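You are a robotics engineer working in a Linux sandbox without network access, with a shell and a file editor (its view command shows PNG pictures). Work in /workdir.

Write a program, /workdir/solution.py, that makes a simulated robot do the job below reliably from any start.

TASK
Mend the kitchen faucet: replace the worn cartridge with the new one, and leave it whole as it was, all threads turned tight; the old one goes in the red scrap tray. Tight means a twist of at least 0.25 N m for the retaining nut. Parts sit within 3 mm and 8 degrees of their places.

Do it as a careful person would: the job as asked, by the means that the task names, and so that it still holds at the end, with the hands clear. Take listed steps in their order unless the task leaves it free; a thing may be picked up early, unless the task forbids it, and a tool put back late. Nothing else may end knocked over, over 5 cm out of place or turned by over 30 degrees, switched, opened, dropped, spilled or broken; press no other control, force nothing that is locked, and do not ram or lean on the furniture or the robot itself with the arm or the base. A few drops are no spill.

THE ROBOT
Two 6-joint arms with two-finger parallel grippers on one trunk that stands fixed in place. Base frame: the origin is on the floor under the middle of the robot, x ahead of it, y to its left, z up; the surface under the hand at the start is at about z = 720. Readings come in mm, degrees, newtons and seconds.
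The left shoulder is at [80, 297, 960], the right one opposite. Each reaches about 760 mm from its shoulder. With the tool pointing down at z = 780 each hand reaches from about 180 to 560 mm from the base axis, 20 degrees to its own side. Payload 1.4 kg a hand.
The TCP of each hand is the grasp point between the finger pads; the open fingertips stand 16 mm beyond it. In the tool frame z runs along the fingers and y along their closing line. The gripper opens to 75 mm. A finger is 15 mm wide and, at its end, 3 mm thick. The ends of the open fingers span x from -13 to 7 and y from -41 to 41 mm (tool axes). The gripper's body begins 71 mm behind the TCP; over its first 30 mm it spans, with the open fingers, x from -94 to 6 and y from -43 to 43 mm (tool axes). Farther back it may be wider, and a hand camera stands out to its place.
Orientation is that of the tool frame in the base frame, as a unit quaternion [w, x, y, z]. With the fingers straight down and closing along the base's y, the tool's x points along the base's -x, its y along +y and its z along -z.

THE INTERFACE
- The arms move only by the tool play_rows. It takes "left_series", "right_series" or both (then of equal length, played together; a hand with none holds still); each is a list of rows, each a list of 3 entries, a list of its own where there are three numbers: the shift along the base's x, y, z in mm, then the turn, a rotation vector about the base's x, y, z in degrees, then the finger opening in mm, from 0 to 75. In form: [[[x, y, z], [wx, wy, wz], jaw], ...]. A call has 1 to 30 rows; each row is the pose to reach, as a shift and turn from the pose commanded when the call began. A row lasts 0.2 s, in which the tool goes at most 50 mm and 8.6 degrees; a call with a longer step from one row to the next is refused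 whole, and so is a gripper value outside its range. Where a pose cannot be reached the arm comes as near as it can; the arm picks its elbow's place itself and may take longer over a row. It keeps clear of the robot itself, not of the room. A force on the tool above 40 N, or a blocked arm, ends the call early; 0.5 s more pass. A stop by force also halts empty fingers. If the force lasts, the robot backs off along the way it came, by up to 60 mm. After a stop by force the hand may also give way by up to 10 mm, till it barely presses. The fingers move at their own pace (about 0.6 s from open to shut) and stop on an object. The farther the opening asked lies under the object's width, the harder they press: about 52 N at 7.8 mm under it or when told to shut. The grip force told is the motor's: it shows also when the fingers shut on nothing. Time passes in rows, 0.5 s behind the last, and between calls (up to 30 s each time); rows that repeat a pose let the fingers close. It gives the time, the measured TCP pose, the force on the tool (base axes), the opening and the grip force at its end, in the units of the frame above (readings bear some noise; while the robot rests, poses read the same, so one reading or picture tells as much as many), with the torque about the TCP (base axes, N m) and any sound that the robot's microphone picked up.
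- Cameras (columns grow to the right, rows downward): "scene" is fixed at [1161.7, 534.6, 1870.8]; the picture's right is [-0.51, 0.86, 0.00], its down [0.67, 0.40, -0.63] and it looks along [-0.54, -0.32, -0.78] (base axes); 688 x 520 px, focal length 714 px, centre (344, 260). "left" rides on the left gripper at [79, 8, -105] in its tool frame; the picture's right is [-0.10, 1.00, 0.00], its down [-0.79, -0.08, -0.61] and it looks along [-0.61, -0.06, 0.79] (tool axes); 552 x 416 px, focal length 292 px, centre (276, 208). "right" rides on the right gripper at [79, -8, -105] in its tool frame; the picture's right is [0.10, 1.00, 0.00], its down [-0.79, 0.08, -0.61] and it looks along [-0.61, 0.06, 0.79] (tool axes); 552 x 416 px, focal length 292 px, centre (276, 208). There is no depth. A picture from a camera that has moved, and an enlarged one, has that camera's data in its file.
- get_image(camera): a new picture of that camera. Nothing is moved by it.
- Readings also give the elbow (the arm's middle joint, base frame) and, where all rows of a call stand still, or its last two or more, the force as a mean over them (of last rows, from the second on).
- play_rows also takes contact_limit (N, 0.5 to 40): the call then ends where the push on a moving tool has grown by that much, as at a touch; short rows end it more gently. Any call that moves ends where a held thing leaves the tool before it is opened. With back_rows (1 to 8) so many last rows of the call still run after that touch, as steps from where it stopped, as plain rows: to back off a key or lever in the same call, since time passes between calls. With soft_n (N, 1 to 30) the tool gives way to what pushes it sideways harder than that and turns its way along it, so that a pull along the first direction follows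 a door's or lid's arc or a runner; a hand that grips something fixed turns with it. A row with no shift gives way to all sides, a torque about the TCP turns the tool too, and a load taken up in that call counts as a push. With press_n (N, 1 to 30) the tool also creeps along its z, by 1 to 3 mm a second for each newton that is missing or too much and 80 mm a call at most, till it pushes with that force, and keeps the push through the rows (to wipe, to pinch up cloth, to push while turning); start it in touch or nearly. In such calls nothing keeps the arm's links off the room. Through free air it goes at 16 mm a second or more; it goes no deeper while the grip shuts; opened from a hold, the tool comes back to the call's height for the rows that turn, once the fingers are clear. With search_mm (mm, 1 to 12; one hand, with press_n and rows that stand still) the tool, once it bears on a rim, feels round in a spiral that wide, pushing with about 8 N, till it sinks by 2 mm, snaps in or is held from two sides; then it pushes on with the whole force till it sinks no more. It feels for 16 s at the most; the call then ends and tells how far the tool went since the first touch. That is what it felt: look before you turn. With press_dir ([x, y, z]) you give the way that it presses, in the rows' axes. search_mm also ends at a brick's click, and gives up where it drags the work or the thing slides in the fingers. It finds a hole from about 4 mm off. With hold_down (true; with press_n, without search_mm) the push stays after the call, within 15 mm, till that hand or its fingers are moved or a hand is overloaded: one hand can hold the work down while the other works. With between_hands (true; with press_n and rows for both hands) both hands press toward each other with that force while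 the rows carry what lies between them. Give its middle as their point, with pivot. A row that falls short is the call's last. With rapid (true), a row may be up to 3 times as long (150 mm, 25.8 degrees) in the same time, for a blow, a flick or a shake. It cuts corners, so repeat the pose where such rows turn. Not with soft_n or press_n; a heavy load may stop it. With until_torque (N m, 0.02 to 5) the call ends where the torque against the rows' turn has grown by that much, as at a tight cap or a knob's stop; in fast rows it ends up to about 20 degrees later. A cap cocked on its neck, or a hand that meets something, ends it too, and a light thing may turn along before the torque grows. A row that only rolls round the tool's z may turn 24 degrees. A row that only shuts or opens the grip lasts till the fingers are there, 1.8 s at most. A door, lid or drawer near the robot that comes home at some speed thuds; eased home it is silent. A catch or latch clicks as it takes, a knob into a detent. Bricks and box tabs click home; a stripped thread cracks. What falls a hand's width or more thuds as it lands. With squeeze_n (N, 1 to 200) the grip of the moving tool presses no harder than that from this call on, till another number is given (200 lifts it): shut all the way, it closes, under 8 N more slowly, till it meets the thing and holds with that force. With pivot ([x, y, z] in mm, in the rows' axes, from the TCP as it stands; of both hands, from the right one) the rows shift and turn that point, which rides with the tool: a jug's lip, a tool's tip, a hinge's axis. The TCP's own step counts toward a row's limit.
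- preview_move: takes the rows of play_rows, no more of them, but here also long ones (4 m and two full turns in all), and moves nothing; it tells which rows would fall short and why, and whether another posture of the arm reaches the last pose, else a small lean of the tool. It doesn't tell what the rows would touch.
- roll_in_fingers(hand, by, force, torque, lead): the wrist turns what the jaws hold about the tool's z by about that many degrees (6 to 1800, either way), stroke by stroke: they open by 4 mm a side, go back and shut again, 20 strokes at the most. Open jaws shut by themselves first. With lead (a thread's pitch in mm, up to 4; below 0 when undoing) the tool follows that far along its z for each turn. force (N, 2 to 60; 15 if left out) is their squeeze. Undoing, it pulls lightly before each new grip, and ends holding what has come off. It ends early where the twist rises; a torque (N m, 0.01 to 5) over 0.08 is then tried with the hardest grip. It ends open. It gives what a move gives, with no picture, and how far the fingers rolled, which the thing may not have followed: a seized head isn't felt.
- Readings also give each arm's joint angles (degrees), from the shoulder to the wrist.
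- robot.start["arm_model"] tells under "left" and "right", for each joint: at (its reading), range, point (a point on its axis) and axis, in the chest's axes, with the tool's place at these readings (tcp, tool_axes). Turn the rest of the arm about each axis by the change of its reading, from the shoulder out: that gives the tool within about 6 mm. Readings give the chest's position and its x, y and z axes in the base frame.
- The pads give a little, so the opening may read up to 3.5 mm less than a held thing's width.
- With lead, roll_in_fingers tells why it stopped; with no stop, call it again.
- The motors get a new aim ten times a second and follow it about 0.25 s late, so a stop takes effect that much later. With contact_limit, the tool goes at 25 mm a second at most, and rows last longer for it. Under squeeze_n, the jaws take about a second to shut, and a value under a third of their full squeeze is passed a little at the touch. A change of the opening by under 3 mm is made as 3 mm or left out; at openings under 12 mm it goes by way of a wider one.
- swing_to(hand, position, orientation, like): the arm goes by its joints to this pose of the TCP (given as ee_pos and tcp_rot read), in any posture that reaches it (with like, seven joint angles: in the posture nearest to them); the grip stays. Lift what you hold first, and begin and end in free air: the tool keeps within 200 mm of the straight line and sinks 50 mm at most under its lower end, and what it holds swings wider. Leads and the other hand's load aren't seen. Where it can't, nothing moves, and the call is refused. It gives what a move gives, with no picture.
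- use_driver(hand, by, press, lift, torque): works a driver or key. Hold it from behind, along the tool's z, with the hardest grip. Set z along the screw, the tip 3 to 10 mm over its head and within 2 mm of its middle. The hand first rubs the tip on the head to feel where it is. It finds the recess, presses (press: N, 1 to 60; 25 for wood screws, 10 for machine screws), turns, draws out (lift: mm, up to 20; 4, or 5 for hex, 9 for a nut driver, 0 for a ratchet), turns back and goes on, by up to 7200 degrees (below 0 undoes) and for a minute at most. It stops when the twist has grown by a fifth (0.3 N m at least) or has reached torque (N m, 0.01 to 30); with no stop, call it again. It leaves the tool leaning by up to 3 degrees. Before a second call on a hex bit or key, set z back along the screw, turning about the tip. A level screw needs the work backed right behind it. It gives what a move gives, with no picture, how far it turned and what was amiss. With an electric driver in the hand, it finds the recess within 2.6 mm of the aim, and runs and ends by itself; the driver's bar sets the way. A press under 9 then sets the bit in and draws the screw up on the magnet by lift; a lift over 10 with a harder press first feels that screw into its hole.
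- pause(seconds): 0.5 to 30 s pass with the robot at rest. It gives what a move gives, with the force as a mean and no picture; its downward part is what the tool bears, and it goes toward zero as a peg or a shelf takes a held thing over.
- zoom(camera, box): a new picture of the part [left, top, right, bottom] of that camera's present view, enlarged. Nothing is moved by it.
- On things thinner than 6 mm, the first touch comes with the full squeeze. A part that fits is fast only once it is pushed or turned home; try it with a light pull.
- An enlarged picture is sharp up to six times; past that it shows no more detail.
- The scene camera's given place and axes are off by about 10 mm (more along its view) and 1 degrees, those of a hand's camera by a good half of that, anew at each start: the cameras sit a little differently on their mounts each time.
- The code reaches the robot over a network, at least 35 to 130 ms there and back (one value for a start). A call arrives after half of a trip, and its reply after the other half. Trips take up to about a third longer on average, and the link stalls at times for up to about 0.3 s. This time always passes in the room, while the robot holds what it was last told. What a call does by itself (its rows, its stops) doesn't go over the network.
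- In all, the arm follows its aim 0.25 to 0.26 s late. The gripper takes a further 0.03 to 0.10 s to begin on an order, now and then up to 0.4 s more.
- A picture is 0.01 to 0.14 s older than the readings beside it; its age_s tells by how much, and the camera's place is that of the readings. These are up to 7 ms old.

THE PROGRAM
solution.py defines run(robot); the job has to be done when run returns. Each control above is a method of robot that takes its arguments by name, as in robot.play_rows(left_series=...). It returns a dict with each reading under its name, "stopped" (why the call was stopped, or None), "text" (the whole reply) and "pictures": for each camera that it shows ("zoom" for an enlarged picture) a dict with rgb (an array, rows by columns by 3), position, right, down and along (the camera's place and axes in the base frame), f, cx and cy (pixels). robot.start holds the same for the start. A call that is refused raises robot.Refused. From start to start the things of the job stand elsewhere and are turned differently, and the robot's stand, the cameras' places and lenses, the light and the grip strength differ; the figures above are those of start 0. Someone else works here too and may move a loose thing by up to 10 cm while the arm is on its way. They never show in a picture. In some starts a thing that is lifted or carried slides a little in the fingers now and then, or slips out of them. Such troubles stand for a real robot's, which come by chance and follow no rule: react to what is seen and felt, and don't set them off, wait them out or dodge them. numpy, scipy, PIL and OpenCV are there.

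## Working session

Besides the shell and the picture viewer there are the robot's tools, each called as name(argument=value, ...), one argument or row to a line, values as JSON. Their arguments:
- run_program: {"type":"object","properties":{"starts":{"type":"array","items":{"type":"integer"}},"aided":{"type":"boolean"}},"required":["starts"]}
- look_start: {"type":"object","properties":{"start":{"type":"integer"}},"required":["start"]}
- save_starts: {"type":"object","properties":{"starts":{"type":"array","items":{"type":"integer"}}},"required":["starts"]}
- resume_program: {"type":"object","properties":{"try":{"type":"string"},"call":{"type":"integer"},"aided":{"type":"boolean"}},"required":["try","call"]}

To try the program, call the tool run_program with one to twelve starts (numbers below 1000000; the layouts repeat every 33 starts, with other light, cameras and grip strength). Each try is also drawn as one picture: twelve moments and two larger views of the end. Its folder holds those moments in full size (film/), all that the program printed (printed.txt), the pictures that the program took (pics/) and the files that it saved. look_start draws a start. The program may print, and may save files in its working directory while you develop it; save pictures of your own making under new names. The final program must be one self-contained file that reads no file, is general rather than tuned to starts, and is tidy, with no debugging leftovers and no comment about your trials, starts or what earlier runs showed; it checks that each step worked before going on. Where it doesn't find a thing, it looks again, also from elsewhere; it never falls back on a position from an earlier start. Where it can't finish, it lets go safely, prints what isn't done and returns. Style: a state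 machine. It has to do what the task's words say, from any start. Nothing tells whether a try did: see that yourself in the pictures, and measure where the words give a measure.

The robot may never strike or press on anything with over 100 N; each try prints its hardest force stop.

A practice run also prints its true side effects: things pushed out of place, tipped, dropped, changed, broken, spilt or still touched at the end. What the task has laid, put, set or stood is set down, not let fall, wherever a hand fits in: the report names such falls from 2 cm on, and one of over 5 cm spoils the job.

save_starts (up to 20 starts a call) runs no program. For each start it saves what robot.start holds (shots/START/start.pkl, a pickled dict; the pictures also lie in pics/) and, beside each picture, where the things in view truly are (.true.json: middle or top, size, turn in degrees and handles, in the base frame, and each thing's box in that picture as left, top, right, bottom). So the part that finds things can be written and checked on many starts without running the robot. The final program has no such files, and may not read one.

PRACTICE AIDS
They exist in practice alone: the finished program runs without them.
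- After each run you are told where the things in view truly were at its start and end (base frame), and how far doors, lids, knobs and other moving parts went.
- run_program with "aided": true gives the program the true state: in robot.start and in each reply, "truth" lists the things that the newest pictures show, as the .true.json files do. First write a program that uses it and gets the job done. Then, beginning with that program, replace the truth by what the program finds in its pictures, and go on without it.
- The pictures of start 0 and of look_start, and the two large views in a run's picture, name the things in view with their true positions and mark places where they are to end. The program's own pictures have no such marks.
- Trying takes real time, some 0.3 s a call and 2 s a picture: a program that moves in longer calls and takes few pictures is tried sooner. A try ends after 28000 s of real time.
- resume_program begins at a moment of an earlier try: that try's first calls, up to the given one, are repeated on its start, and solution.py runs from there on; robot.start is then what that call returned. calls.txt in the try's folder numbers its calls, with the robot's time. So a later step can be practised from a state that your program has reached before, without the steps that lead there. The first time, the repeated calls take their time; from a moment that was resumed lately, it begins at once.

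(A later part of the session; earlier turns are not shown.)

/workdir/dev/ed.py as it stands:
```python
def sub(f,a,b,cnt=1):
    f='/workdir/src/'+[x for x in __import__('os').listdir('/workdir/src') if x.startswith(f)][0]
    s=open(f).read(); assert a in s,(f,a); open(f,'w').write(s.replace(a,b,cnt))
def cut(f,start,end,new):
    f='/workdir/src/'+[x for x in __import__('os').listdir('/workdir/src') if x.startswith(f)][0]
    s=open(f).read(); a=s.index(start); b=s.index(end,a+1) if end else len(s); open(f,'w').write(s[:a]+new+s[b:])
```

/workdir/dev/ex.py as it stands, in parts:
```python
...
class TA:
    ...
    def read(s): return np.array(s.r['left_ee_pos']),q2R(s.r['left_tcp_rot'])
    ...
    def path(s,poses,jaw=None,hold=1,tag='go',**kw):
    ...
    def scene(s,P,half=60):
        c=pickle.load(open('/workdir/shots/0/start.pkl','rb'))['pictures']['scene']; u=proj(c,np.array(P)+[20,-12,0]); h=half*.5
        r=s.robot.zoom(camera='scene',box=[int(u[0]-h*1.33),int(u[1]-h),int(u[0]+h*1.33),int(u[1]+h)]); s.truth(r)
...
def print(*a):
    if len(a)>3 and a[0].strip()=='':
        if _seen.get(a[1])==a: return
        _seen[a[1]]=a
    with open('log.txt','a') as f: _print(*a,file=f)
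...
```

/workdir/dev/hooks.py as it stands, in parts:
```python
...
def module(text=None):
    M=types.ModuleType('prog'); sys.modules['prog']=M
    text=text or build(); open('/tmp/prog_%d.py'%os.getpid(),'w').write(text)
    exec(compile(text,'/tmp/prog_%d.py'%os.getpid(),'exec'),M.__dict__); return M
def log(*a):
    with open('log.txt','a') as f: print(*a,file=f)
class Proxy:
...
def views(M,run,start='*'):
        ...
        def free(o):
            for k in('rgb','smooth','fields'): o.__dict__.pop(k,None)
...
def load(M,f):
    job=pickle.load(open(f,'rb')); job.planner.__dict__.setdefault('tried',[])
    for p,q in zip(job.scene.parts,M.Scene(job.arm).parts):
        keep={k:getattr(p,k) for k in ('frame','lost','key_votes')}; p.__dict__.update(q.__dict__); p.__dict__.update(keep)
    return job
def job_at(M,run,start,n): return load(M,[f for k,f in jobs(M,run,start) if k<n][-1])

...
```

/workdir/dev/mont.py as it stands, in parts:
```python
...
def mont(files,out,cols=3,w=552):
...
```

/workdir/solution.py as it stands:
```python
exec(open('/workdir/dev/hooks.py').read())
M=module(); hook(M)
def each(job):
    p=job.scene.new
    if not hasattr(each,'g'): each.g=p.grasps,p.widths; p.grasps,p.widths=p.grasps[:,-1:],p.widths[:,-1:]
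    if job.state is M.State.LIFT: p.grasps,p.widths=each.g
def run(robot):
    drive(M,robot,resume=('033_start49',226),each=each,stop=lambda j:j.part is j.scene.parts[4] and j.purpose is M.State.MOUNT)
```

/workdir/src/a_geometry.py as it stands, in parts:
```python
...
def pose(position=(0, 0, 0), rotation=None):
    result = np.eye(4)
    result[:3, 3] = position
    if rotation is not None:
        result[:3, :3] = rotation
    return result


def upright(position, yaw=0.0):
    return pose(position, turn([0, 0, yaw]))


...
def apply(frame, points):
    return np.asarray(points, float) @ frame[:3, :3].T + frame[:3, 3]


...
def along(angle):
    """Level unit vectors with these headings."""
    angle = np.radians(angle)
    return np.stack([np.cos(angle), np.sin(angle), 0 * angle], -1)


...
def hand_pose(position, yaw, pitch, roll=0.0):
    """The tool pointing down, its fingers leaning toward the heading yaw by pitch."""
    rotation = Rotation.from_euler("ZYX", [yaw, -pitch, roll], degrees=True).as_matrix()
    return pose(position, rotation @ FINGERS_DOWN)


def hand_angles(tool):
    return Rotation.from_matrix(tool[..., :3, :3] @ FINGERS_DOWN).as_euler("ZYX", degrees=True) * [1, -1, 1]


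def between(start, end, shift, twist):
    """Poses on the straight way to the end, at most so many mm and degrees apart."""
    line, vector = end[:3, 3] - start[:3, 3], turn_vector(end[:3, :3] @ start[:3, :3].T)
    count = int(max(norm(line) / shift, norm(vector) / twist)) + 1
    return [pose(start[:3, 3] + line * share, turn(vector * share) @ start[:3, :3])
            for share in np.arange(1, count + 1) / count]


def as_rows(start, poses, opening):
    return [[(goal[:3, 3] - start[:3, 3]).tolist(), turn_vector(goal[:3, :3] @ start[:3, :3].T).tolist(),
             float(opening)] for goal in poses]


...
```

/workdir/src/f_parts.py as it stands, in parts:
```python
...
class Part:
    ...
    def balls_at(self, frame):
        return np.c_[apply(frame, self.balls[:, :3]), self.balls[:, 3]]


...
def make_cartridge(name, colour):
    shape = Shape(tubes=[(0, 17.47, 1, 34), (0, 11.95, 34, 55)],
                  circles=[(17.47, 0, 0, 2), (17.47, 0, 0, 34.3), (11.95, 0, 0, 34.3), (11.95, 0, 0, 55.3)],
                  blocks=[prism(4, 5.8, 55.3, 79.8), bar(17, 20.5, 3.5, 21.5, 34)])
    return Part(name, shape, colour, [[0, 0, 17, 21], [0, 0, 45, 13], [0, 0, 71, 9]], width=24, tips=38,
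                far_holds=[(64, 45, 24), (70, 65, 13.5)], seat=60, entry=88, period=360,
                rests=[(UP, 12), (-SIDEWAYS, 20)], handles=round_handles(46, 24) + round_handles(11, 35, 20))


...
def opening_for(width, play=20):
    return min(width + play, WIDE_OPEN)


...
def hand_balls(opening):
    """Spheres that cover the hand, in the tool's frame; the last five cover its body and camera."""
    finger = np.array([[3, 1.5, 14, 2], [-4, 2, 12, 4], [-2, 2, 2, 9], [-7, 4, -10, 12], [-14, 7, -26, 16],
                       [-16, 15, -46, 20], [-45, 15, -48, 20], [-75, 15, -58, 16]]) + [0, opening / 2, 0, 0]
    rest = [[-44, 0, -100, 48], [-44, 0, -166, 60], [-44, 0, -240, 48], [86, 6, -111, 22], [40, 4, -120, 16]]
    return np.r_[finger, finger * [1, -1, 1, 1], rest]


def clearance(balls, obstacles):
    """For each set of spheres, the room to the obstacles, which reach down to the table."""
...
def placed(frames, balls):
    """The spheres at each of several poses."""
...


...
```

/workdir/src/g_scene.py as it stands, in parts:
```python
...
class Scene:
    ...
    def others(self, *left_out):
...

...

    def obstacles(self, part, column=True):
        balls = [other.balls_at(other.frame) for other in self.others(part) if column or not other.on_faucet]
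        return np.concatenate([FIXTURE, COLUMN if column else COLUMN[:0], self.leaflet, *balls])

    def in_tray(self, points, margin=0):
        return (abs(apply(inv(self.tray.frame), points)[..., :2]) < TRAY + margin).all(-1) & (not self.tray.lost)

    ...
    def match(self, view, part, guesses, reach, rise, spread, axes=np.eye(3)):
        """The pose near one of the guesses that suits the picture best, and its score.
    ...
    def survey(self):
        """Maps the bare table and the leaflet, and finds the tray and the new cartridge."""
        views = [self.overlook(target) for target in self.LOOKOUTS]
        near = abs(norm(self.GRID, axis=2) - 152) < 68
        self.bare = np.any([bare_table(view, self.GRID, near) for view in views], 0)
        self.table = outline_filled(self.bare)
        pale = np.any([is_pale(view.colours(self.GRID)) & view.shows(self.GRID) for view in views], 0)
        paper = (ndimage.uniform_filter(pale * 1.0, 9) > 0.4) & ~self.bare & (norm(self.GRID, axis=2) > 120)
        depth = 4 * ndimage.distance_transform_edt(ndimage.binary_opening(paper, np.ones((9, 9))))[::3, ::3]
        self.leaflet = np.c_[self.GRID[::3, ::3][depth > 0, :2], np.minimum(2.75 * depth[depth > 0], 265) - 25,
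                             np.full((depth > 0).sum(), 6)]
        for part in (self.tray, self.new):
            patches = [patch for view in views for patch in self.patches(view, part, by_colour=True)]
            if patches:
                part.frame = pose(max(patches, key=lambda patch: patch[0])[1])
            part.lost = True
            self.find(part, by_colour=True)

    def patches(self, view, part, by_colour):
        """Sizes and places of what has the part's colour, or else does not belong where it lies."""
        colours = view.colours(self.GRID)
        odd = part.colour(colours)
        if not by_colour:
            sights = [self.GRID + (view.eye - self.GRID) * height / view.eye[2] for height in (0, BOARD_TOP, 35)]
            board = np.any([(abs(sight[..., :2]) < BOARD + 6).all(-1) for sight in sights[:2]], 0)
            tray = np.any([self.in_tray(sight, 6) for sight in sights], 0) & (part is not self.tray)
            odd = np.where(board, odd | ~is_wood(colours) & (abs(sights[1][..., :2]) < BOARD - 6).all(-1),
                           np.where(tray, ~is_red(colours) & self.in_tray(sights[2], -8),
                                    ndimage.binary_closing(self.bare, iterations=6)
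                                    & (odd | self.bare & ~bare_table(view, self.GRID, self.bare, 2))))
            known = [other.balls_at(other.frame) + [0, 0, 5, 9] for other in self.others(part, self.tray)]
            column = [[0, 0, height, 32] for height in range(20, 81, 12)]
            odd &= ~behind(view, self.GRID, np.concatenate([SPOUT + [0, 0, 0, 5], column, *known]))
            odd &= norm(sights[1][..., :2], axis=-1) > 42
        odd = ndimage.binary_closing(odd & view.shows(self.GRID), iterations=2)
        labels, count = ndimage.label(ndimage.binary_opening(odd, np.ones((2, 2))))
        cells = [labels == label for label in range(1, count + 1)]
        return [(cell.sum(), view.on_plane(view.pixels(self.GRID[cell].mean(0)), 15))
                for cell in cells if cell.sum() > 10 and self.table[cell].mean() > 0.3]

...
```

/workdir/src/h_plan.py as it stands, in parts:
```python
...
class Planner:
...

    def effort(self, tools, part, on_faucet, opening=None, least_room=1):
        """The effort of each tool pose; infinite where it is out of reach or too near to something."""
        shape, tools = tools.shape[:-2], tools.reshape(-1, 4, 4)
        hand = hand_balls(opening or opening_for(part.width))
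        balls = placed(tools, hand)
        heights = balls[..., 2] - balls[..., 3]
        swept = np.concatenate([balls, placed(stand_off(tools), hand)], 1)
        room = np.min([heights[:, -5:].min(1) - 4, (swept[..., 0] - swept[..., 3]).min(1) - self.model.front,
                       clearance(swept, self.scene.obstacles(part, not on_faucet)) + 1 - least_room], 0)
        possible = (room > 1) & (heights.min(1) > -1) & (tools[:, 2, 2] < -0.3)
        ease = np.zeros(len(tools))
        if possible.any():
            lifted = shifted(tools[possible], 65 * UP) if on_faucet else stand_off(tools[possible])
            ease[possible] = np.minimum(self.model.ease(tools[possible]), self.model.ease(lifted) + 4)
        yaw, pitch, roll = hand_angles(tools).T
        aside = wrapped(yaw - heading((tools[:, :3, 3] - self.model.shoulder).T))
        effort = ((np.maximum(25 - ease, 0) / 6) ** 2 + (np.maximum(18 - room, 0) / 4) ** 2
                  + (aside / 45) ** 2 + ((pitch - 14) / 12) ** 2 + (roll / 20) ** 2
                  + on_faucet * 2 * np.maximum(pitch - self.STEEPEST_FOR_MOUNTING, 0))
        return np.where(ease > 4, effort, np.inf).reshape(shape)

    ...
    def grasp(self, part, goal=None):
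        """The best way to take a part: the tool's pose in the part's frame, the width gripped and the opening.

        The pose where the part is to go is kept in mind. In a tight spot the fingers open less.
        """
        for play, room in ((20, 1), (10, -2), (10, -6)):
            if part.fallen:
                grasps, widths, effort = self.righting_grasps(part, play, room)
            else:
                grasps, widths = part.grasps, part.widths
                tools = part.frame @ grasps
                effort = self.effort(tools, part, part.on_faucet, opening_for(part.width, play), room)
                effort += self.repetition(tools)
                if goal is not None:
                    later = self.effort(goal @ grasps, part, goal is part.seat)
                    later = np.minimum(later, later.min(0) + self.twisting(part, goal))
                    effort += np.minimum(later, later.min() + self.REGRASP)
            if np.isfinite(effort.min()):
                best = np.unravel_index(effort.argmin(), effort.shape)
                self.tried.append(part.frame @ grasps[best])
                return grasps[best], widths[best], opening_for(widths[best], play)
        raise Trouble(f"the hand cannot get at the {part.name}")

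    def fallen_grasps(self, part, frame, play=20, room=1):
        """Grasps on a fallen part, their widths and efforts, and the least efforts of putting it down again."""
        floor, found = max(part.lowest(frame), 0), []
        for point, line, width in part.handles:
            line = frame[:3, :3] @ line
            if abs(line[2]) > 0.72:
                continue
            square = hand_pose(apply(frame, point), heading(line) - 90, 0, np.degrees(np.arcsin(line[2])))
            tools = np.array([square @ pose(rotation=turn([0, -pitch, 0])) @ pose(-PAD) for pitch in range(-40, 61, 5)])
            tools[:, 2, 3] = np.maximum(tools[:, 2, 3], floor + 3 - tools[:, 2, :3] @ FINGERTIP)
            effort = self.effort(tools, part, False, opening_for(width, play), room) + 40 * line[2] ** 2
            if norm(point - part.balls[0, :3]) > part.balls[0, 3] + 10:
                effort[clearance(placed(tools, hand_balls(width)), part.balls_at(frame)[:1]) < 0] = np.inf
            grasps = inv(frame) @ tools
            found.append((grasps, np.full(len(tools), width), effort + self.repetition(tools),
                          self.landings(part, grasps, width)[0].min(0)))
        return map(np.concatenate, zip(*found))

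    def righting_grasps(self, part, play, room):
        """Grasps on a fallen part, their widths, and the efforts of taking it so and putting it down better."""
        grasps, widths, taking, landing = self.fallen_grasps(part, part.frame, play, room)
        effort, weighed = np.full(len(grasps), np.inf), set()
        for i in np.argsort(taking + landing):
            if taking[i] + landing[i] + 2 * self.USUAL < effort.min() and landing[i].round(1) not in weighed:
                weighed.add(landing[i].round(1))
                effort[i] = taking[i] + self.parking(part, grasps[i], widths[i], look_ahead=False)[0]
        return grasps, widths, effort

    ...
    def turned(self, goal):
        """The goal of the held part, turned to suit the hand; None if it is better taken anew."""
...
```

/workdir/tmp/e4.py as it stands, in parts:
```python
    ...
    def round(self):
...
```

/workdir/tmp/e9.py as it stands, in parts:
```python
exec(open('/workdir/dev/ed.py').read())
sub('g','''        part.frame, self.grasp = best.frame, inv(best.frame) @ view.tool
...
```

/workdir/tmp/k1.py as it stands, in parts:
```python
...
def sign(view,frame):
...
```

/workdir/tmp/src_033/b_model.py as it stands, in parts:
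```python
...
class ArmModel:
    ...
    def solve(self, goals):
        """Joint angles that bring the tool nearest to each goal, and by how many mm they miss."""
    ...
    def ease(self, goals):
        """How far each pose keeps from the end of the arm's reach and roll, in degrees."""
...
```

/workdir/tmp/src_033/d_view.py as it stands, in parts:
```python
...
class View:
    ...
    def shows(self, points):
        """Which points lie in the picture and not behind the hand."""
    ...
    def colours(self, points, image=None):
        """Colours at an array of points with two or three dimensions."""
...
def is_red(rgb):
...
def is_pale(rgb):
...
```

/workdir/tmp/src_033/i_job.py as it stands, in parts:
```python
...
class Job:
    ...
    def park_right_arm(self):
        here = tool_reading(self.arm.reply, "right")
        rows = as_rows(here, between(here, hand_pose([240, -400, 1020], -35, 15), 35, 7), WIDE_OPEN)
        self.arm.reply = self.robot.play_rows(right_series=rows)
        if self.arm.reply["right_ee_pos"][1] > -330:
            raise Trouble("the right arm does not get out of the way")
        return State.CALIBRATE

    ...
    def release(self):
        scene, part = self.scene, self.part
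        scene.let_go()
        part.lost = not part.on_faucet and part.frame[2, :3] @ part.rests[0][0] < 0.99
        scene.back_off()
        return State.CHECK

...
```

View /workdir/runs/033_start45/film.png

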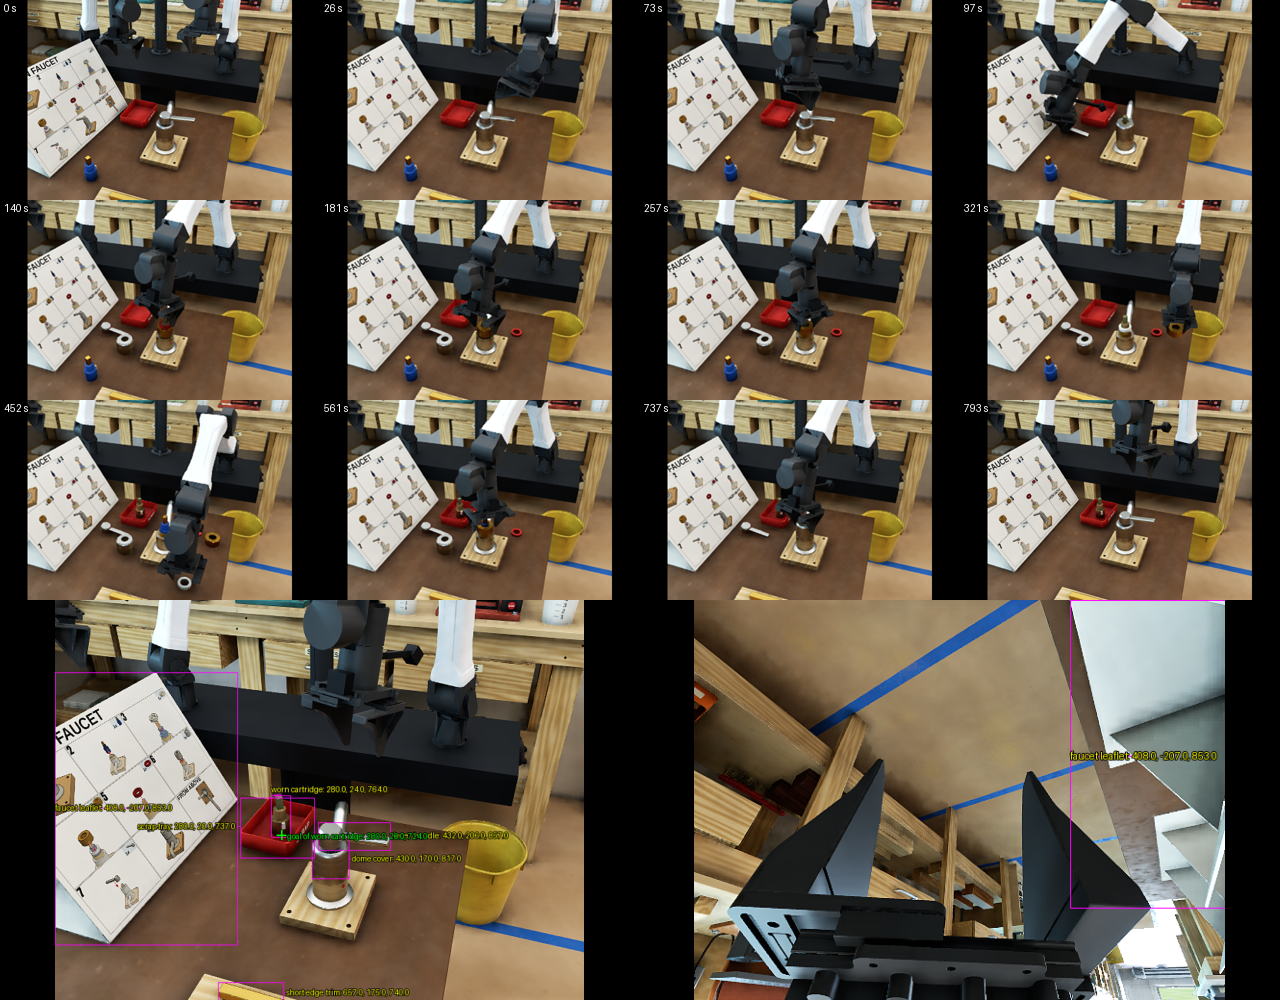

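```bash
cd /workdir; python - <<'X'
import sys,cv2,pickle,glob,json,numpy as np
sys.path.insert(0,'dev'); from mont import mont
mont([cv2.imread('runs/033_start45/film/'+f) for f in('00_0s.png','01_26s.png','11_793s.png')],'tmp/m.png',3,640)
for s in range(20):
    st=pickle.load(open('shots/%d/start.pkl'%s,'rb')); T={}
    for f in glob.glob('shots/%d/pics/*.true.json'%s):
        for t in json.load(open(f))['things']: T[t['name']]=t
    l=T['faucet leaflet']; print(s,st['left_ee_pos'],st['right_ee_pos'],l['centre'],l['size'],l['yaw'],l['foot_top_z'])
X
grep -h "faucet leaflet" /dev/null; head -5 runs/033_start45/calls.txt
```

```text
0 [301.5, 255.7, 978.1] [268.9, -48.8, 978.5] [632.0, -142.0, 853.0] [420.0, 193.0, 265.0] 173.0 [720.0, 985.0]
1 [344.7, 193.7, 978.5] [271.1, -32.6, 978.3] [572.0, -237.0, 853.0] [420.0, 193.0, 265.0] -174.0 [720.0, 985.0]
2 [334.5, 284.6, 978.1] [270.6, -21.0, 979.0] [627.0, -190.0, 853.0] [420.0, 193.0, 265.0] 176.0 [720.0, 985.0]
3 [323.5, 321.2, 1011.0] [272.8, -28.3, 978.4] [662.0, -116.0, 853.0] [420.0, 193.0, 265.0] -178.0 [720.0, 985.0]
4 [318.2, 234.2, 978.1] [265.4, -68.6, 1017.8] [543.0, -231.0, 853.0] [420.0, 193.0, 265.0] -176.0 [720.0, 985.0]
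5 [304.7, 253.3, 1018.9] [262.7, -75.7, 978.4] [596.0, -275.0, 853.0] [420.0, 193.0, 265.0] 167.0 [720.0, 985.0]
6 [305.8, 250.3, 1008.0] [272.6, -27.9, 978.6] [669.0, -116.0, 853.0] [420.0, 193.0, 265.0] 175.0 [720.0, 985.0]
7 [354.4, 236.2, 978.3] [270.9, -31.2, 978.5] [525.0, -170.0, 853.0] [420.0, 193.0, 265.0] 177.0 [720.0, 985.0]
8 [343.4, 196.3, 978.3] [267.2, -52.0, 978.7] [560.0, -206.0, 853.0] [420.0, 193.0, 265.0] -179.0 [720.0, 985.0]
9 [328.7, 220.2, 999.7] [263.5, -76.7, 977.9] [589.0, -223.0, 853.0] [420.0, 193.0, 265.0] -173.0 [720.0, 985.0]
10 [292.5, 161.2, 1003.4] [268.2, -54.9, 978.7] [586.0, -223.0, 853.0] [420.0, 193.0, 265.0] -176.0 [720.0, 985.0]
11 [254.0, 469.3, 978.2] [300.4, -148.6, 977.9] [693.0, -285.0, 853.0] [420.0, 193.0, 265.0] -178.0 [720.0, 985.0]
12 [282.7, 274.1, 978.5] [267.8, -50.2, 978.6] [422.0, -178.0, 853.0] [420.0, 193.0, 265.0] 171.0 [720.0, 985.0]
13 [303.3, 137.7, 1004.6] [262.0, -81.3, 1015.6] [563.0, -275.0, 853.0] [420.0, 193.0, 265.0] -177.0 [720.0, 985.0]
14 [234.9, 488.1, 977.0] [262.4, -80.7, 1001.9] [531.0, -236.0, 853.0] [420.0, 193.0, 265.0] 178.0 [720.0, 985.0]
15 [366.4, 217.0, 978.3] [267.8, -58.6, 978.2] [568.0, -260.0, 853.0] [420.0, 193.0, 265.0] 179.0 [720.0, 985.0]
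16 [293.0, 159.6, 978.3] [310.9, -118.5, 978.7] [578.0, -239.0, 853.0] [420.0, 193.0, 265.0] -178.0 [720.0, 985.0]
17 [283.3, 276.8, 978.2] [272.9, 1.7, 978.5] [500.0, -167.0, 853.0] [420.0, 193.0, 265.0] -180.0 [720.0, 985.0]
18 [237.3, 486.4, 977.5] [267.2, -59.9, 978.1] [565.0, -235.0, 853.0] [420.0, 193.0, 265.0] -178.0 [720.0, 985.0]
19 [292.7, 160.2, 977.9] [269.1, -47.9, 978.3] [604.0, -245.0, 853.0] [420.0, 193.0, 265.0] -178.0 [720.0, 985.0]
1 3.1 s play_rows
2 5.5 s play_rows
3 5.5 s get_image
4 8.2 s play_rows
5 8.3 s zoom
```

View /workdir/tmp/m.png

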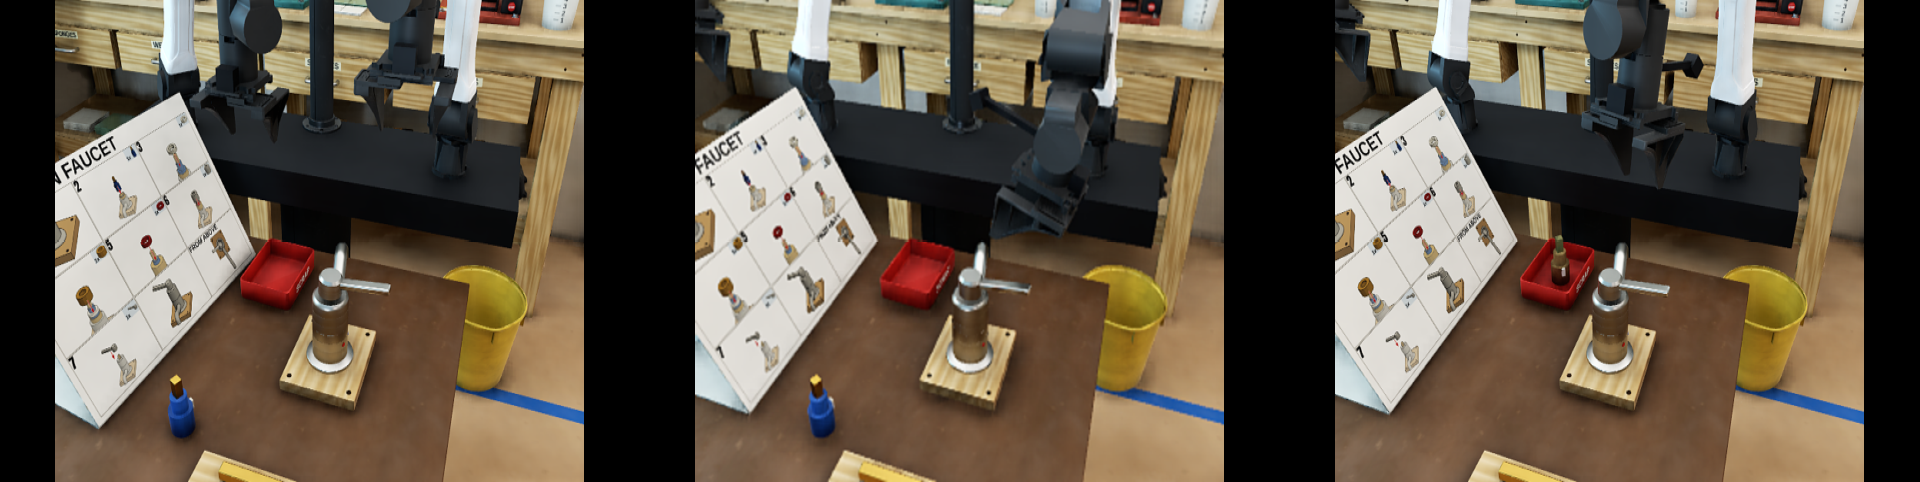

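```bash
cd /workdir; cat > tmp/leaf.py <<'X'
exec(open('/workdir/dev/hooks.py').read())
import re
M=module(); globals().update({k:v for k,v in M.__dict__.items() if not k.startswith('__')})
def truth(s):
    T={}
    for k in (s%33,s%33+33):
      for f in glob.glob('/workdir/shots/%d/pics/*.true.json'%k):
        for t in json.load(open(f))['things']: T[t['name']]=t
    return T
for run in map(int,sys.argv[1:]):
  for d in sorted(glob.glob('/workdir/runs/%03d_start*'%run)):
    s=int(d.split('start')[1]); T=truth(s)
    if not T: continue
    F=np.array(T['dome cover']['centre'][:2]+[720]); l=T['faucet leaflet']; L=upright(np.array(l['centre'][:2]+[720])-F,l['yaw'])
    u,w=np.meshgrid(np.linspace(-210,210,43),np.linspace(-1,1,57)); P=apply(L,np.c_[u.ravel(),96.5*w.ravel(),265*(1-abs(w.ravel()))])
    R=[]
    for line in open(d+'/log.txt'):
        m=re.match(r'#(\d+) (\d+)s (\S+) p \[(.*?)\] \[(.*?)\] e .* gap (\S+)',line)
        if m and int(m.group(1))>2:
            p,a=(np.array(m.group(i).split(),float) for i in(4,5))
            if p[1]>-40: continue
            B=placed(hand_pose(p,*a)[None],hand_balls(float(m.group(6))))[0]
            R.append(((norm(B[:,None,:3]-P,axis=2).min(1)-B[:,3]).min().round(),m.group(1),m.group(3)))
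    print(run,s,L[:2,3].round(),[(float(a),b,c) for a,b,c in sorted(R)[:3]])
job=job_at(M,33,45,100); m=job.arm.model; F=m.fitted[:3]
for p,y,pi in (([269,49,1060],0,15),([269,49,1060],0,25),([300,148,1060],0,15),([262,81,1070],0,25),([240,400,1060],35,15),([240,400,1060],35,25),([260,400,1070],30,25)):
    print(p,y,pi,m.ease([hand_pose(np.array(p)-F,y,pi)]),m.solve([hand_pose(np.array(p)-F,y,pi)])[0])
X
python tmp/leaf.py 31 33
```

```text
31 0 [ 152. -262.] [(33.0, '211', 'grip/rest'), (35.0, '204', 'advance/scrap'), (36.0, '212', 'release/back_off')]
31 11 [ 163. -355.] [(96.0, '228', 'take/settle'), (97.0, '227', 'take/settle'), (97.0, '229', 'take/settle')]
31 13 [  83. -345.] [(67.0, '235', 'take/settle'), (68.0, '233', 'advance/take'), (75.0, '236', 'grip/rest')]
31 14 [ 101. -356.] [(64.0, '236', 'advance/put_aside'), (70.0, '231', 'take/settle'), (70.0, '232', 'take/settle')]
31 18 [  85. -355.] [(45.0, '212', 'take/settle'), (45.0, '213', 'take/settle'), (45.0, '214', 'take/settle')]
31 3 [ 132. -336.] [(34.0, '421', 'take/settle'), (34.0, '422', 'take/settle'), (35.0, '423', 'take/settle')]
31 34 [ 142. -357.] [(82.0, '90', 'grip/rest'), (87.0, '345', 'take/settle'), (88.0, '346', 'take/settle')]
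31 40 [  -5. -340.] [(7.0, '191', 'grip/rest'), (7.0, '283', 'take/settle'), (7.0, '284', 'take/settle')]
31 41 [  30. -326.] [(41.0, '236', 'take/settle'), (41.0, '237', 'take/settle'), (41.0, '238', 'take/settle')]
31 42 [ 159. -343.] [(18.0, '248', 'take/settle'), (19.0, '247', 'take/settle'), (20.0, '245', 'advance/take')]
31 6 [ 139. -336.] [(44.0, '285', 'take/settle'), (45.0, '284', 'take/settle'), (45.0, '286', 'take/settle')]
31 72 [ 139. -336.] [(32.0, '277', 'take/settle'), (33.0, '278', 'take/settle'), (33.0, '279', 'take/settle')]
33 11 [ 163. -355.] [(93.0, '236', 'take/settle'), (93.0, '237', 'take/settle'), (95.0, '234', 'advance/take')]
33 35 [  97. -359.] [(5.0, '255', 'take/settle'), (7.0, '256', 'take/settle'), (8.0, '254', 'take/settle')]
33 37 [ 113. -351.] [(73.0, '216', 'take/settle'), (74.0, '215', 'take/settle'), (77.0, '217', 'grip/rest')]
33 38 [ 166. -395.] [(31.0, '385', 'take/settle'), (31.0, '386', 'take/settle'), (31.0, '387', 'take/settle')]
33 43 [ 156. -343.] [(96.0, '211', 'grip/rest'), (98.0, '209', 'set_down/press'), (98.0, '210', 'release/let_go')]
33 45 [  -8. -348.] [(-10.0, '55', 'grip/rest'), (-4.0, '395', 'take/settle'), (-3.0, '53', 'set_down/press')]
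33 48 [  88. -380.] [(21.0, '399', 'take/settle'), (23.0, '400', 'take/settle'), (24.0, '397', 'take/settle')]
33 49 [  99. -359.] [(42.0, '425', 'take/settle'), (43.0, '424', 'take/settle'), (43.0, '426', 'take/settle')]
33 50 [  70. -337.] [(9.0, '339', 'take/settle'), (9.0, '340', 'take/settle'), (9.0, '341', 'take/settle')]
33 52 [ 124. -365.] [(69.0, '356', 'take/settle'), (70.0, '355', 'take/settle'), (70.0, '357', 'take/settle')]
33 67 [ 142. -357.] [(82.0, '88', 'grip/rest'), (85.0, '339', 'take/settle'), (87.0, '337', 'advance/take')]
33 74 [  30. -326.] [(41.0, '226', 'take/settle'), (41.0, '227', 'take/settle'), (42.0, '224', 'take/settle')]
[269, 49, 1060] 0 15 [-3.87] [[ 50.33  10.39  75.63  86.   100.46  47.78]]
[269, 49, 1060] 0 25 [5.56] [[ 54.7    5.73  81.7   80.44 109.2   50.62]]
[300, 148, 1060] 0 15 [2.69] [[32.42  1.21 85.78 83.31 96.95 30.19]]
[262, 81, 1070] 0 25 [4.53] [[ 52.05  -0.39  85.9   81.47 108.48  47.91]]
[240, 400, 1060] 35 15 [2.75] [[-29.41 -15.61 100.82  83.25  90.17   4.14]]
[240, 400, 1060] 35 25 [11.] [[-28.46 -24.59 108.05  75.    91.49   4.73]]
[260, 400, 1070] 30 25 [10.53] [[-26.42 -20.31 103.16  75.47  90.25   2.04]]
```

```bash
cd /workdir; cat > tmp/leaf2.py <<'X'
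exec(open('/workdir/tmp/leaf.py').read().split('for run in')[0])
ims=[]
for run,s,n in ((31,40,283),(33,50,339),(33,35,255),(31,42,248),(33,48,399),(33,38,385)):
    d='/workdir/runs/%03d_start%d'%(run,s); T=truth(s); job=job_at(M,run,s,n); S=job.scene
    F=np.array(T['dome cover']['centre'][:2]+[720]); l=T['faucet leaflet']; L=upright(np.array(l['centre'][:2]+[720])-F,l['yaw'])
    u,w=np.meshgrid(np.linspace(-210,210,43),np.linspace(-1,1,57)); P=apply(L,np.c_[u.ravel(),96.5*w.ravel(),265*(1-abs(w.ravel()))])
    for line in open(d+'/log.txt'):
        m=re.match(r'#(\d+) (\d+)s (\S+) p \[(.*?)\] \[(.*?)\] e .* gap (\S+)',line)
        if m and int(m.group(1))==n:
            p,a=(np.array(m.group(i).split(),float) for i in(4,5)); B=placed(hand_pose(p,*a)[None],hand_balls(float(m.group(6))))[0]
            D=norm(B[:,None,:3]-P,axis=2).min(1)-B[:,3]; print(run,s,job.part.name,p,a,'true',D.min().round(),D.argmin(),B[D.argmin()].round(),'model',clearance(B[None],S.leaflet))
    im=np.zeros((640,640,3),np.uint8); im[:]=cv2.resize((S.bare*60).astype('u1'),(640,640))[...,None]
    for x,y,z,r in S.leaflet: cv2.circle(im,(int(y+320),int(x+320)),5,(0,int(np.clip(z,30,255)),0),-1)
    cv2.polylines(im,[(apply(L,[[-210,-96,0],[210,-96,0],[210,96,0],[-210,96,0]])[:,1::-1]+320).astype('i4')],True,(0,0,255),2)
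    for b in B: cv2.circle(im,(int(b[1]+320),int(b[0]+320)),int(b[3]),(255,200,0),1)
    ims.append(im)
mont(ims,'/workdir/tmp/m.png',3,500)
X
python tmp/leaf2.py
```

```text
31 40 nylon ring [ -34.2 -192.5   18.7] [-40.4  24.1  -0.1] true 7.0 15 [ -29. -255.  102.   16.] model [14.73]
33 50 limit ring [  44.4 -176.5   20.8] [-39.2  12.5  -0.3] true 9.0 15 [  64. -249.   94.   16.] model [22.07]
33 35 new cartridge [ 128.4 -245.5   48.3] [-34.3  60.1  -0.4] true 5.0 8 [ 124. -271.   39.    2.] model [15.34]
31 42 nylon ring [ -33.3 -192.9   21.2] [-50.   12.4  -0.6] true 18.0 15 [ -28. -268.   94.   16.] model [22.25]
33 48 lever [  -2.  -237.5   30.2] [-49.5  31.7 -12.1] true 21.0 9 [ -22. -263.   28.    4.] model [26.35]
33 38 lever [  28.5 -204.2   25.6] [-52.8  23.5 -11.7] true 31.0 15 [  30. -257.  116.   16.] model [33.15]
```

View /workdir/tmp/m.png

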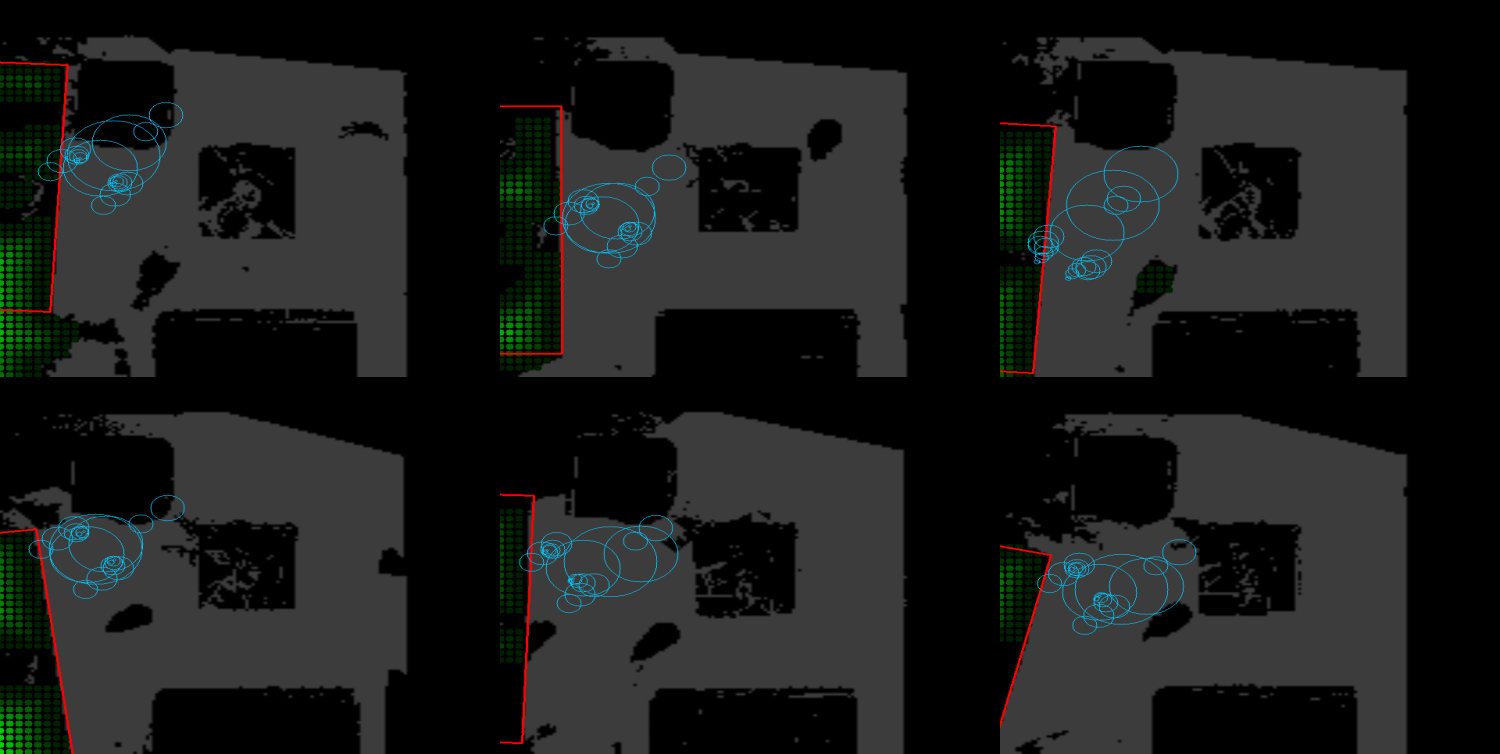

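```bash
cd /workdir; cat > tmp/e10.py <<'X'
exec(open('/workdir/dev/ed.py').read())
cut('g','        pale = np.any([is_pale(view','        for part in (self.tray, self.new):','''        self.map_leaflet(views)
''')
sub('g','''    def patches(self''','''    def map_leaflet(self, views):
        """The leaflet stands like a tent on the right. All that is neither table nor tray there counts as its slope."""
        red = np.any([is_red(view.colours(self.GRID)) & view.shows(self.GRID) for view in views], 0)
        low = ndimage.binary_opening(self.bare, np.ones((7, 7)))
        low |= ndimage.binary_dilation(ndimage.binary_opening(red, np.ones((5, 5))), iterations=5)
        tall = ndimage.grey_opening(~low & (self.GRID[..., 1] < -140), 15)
        tall = ndimage.binary_propagation(tall & (self.GRID[..., 1] < -300), mask=tall)
        depth = 4 * ndimage.distance_transform_edt(tall)[::3, ::3]
        heights = np.minimum(2.75 * depth[depth > 0], 265) - 15
        self.leaflet = np.c_[self.GRID[::3, ::3][depth > 0, :2], heights, np.full(len(heights), 6)]

    def patches(self''')
sub('f','(70, 65, 13.5)','(70, 65, 14.2)')
sub('i','''        rows = as_rows(here, between(here, hand_pose([240, -400, 1020], -35, 15), 35, 7), WIDE_OPEN)
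''','''        raised = hand_pose([*here[:2, 3], 1055], 0, 25)
        poses = between(here, raised, 20, 7) + [raised] + between(raised, hand_pose([240, -400, 1055], -35, 25), 35, 7)
        rows = as_rows(here, poses, WIDE_OPEN)
''')
sub('i','''        part.lost = not part.on_faucet and part.frame[2, :3] @ part.rests[0][0] < 0.99
''','''        if not part.on_faucet:
            top = part.frame[:3, :3] @ part.rests[0][0]
            part.frame, part.lost = part.turned(part.frame, np.degrees(np.cross(top, UP))), top[2] < 0.99
''')
X
python tmp/e10.py; cat > tmp/leaf3.py <<'X'
exec(open('/workdir/tmp/leaf.py').read().split('for run in')[0])
ims=[]
for run in (31,33):
  for d in sorted(glob.glob('/workdir/runs/%03d_start*'%run)):
    s=int(d.split('start')[1]); T=truth(s); job=job_at(M,run,s,60); S=job.scene
    V=[v for v in views(M,run,s) if 'survey/overlook' in v.who]; S.map_leaflet(V); [v.free() for v in V]
    F=np.array(T['dome cover']['centre'][:2]+[720]); l=T['faucet leaflet']; L=upright(np.array(l['centre'][:2]+[720])-F,l['yaw'])
    im=np.zeros((640,640,3),np.uint8); im[:]=cv2.resize((S.bare*60).astype('u1'),(640,640))[...,None]
    for x,y,z,r in S.leaflet: cv2.circle(im,(int(y+320),int(x+320)),5,(0,int(np.clip(z+60,60,255)),0),-1)
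    cv2.polylines(im,[(apply(L,[[-210,-96,0],[210,-96,0],[210,96,0],[-210,96,0]])[:,1::-1]+320).astype('i4')],True,(0,0,255),2)
    cv2.circle(im,(int(S.new.frame[1,3]+320),int(S.new.frame[0,3]+320)),17,(255,100,0),-1)
    cv2.putText(im,str(s),(500,40),0,1.3,(0,255,255),2); ims.append(im)
    e=job.planner.effort(S.new.frame@S.new.grasps,S.new,False).min(); e2=job.planner.effort(pose([*S.tray.frame[:2,3],4])@S.worn.grasps,S.worn,False).min()
    print(s,len(V),len(S.leaflet),'%.1f %.1f'%(e,e2))
mont(ims,'/workdir/tmp/m.png',6,300)
X
python tmp/leaf3.py
```

```text
0 4 627 0.0 0.2
11 4 382 2.4 0.2
13 4 513 14.4 0.6
14 4 480 23.1 0.2
18 4 372 3.3 0.1
3 4 438 8.2 0.6
34 4 356 0.0 0.1
40 4 423 3.6 0.4
41 4 460 0.3 0.2
42 4 393 0.3 0.1
6 4 456 3.5 0.6
72 4 423 3.6 0.6
11 4 393 2.3 0.2
35 4 357 5.0 0.2
37 4 389 0.0 0.0
38 4 287 0.2 0.1
43 4 411 1.5 0.1
45 4 361 3.8 0.3
48 4 315 2.4 0.2
49 4 391 27.5 0.2
50 4 438 0.1 0.1
52 4 326 3.7 1.5
67 4 383 0.0 0.1
74 4 460 0.3 0.2
```

View /workdir/tmp/m.png

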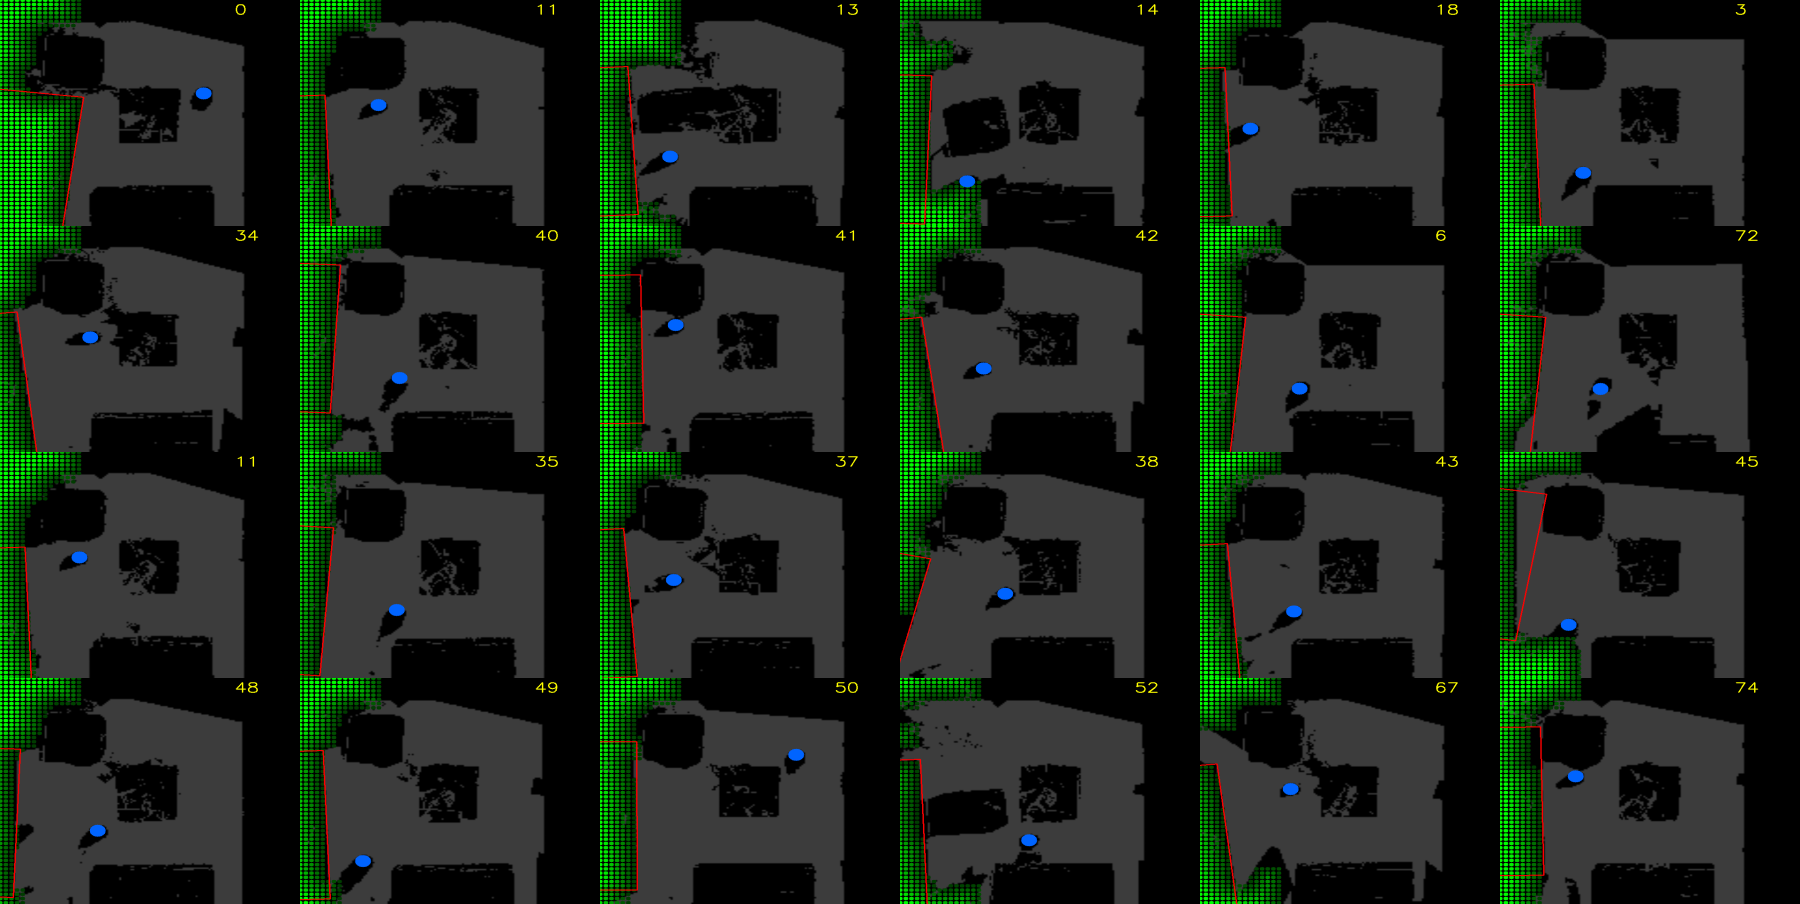

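```bash
cd /workdir; cat > tmp/e11.py <<'X'
exec(open('/workdir/dev/ed.py').read())
cut('g','    def map_leaflet','    def patches','''    def map_leaflet(self, views):
        """The leaflet stands like a tent on the right: behind a straight edge, where neither table nor tray shows."""
        red = np.any([is_red(view.colours(self.GRID)) & view.shows(self.GRID) for view in views], 0)
        low = ndimage.binary_opening(self.bare, np.ones((7, 7)))
        low |= ndimage.binary_dilation(ndimage.binary_opening(red, np.ones((5, 5))), iterations=5)
        tall = ndimage.grey_opening(~low, 13)
        edges = (y - self.GRID @ along(angle) for angle in range(74, 107, 2) for y in range(-330, -140, 4))
        inward = max(edges, key=lambda inward: np.sign(inward[tall & (abs(inward) < 16)]).sum())
        depth = np.minimum(4 * ndimage.distance_transform_edt(tall), inward + 2)[::3, ::3]
        heights = np.minimum(2.75 * depth[depth > 0], 265) - 15
        self.leaflet = np.c_[self.GRID[::3, ::3][depth > 0, :2], heights, np.full(len(heights), 6)]

''')
cut('g','    def obstacles','    def in_tray','''    def obstacles(self, part, column=True, slack=0):
        """Spheres round all but the part. With slack, the leaflet counts as lower: it is light and may be brushed."""
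        balls = [other.balls_at(other.frame) for other in self.others(part) if column or not other.on_faucet]
        return np.concatenate([FIXTURE, COLUMN if column else COLUMN[:0], self.leaflet - [0, 0, 11 * slack, 0], *balls])

''')
sub('h','opening=None, least_room=1):','opening=None, slack=0):')
sub('h','clearance(swept, self.scene.obstacles(part, not on_faucet)) + 1 - least_room]','clearance(swept, self.scene.obstacles(part, not on_faucet, slack)) + slack]')
sub('h','for play, room in ((20, 1), (10, -2), (10, -6)):','for play, slack in ((20, 0), (10, 2), (10, 4), (10, 7)):')
sub('h','self.righting_grasps(part, play, room)','self.righting_grasps(part, play, slack)')
sub('h','opening_for(part.width, play), room)','opening_for(part.width, play), slack)')
sub('h','frame, play=20, room=1):','frame, play=20, slack=0):')
sub('h','opening_for(width, play), room) +','opening_for(width, play), slack) +')
sub('h','def righting_grasps(self, part, play, room):','def righting_grasps(self, part, play, slack):')
sub('h','self.fallen_grasps(part, part.frame, play, room)','self.fallen_grasps(part, part.frame, play, slack)')
X
python tmp/e11.py; python tmp/leaf3.py | tr '\n' ';'; cat > tmp/t.py <<'X'
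exec(open('/workdir/dev/hooks.py').read())
M=module(); job=job_at(M,33,35,250); S=job.scene
S.map_leaflet([v for v in views(M,33,35) if 'survey/overlook' in v.who]); g,w,o=job.planner.grasp(S.new,S.new.seat); T=S.new.frame@g; print(T[:3,3],M.hand_angles(T),w,o)
X
python tmp/t.py
```

```text
0 4 640 0.0 0.2;11 4 290 2.4 0.2;13 4 319 14.4 0.6;14 4 315 7.8 0.2;18 4 267 3.3 0.1;3 4 363 8.2 0.6;34 4 207 0.0 0.1;40 4 362 3.6 0.4;41 4 390 0.3 0.2;42 4 263 0.3 0.1;6 4 420 3.5 0.6;72 4 358 3.6 0.6;11 4 286 2.3 0.2;35 4 309 5.0 0.2;37 4 285 0.0 0.0;38 4 258 0.2 0.1;43 4 284 1.5 0.1;45 4 162 3.8 0.3;48 4 162 2.4 0.2;49 4 268 27.5 0.2;50 4 371 0.1 0.1;52 4 212 3.7 1.5;67 4 203 0.0 0.1;74 4 401 0.3 0.2;[ 134.25 -243.25   52.48] [-33.24  60.26  -0.67] 24.0 44.0
```

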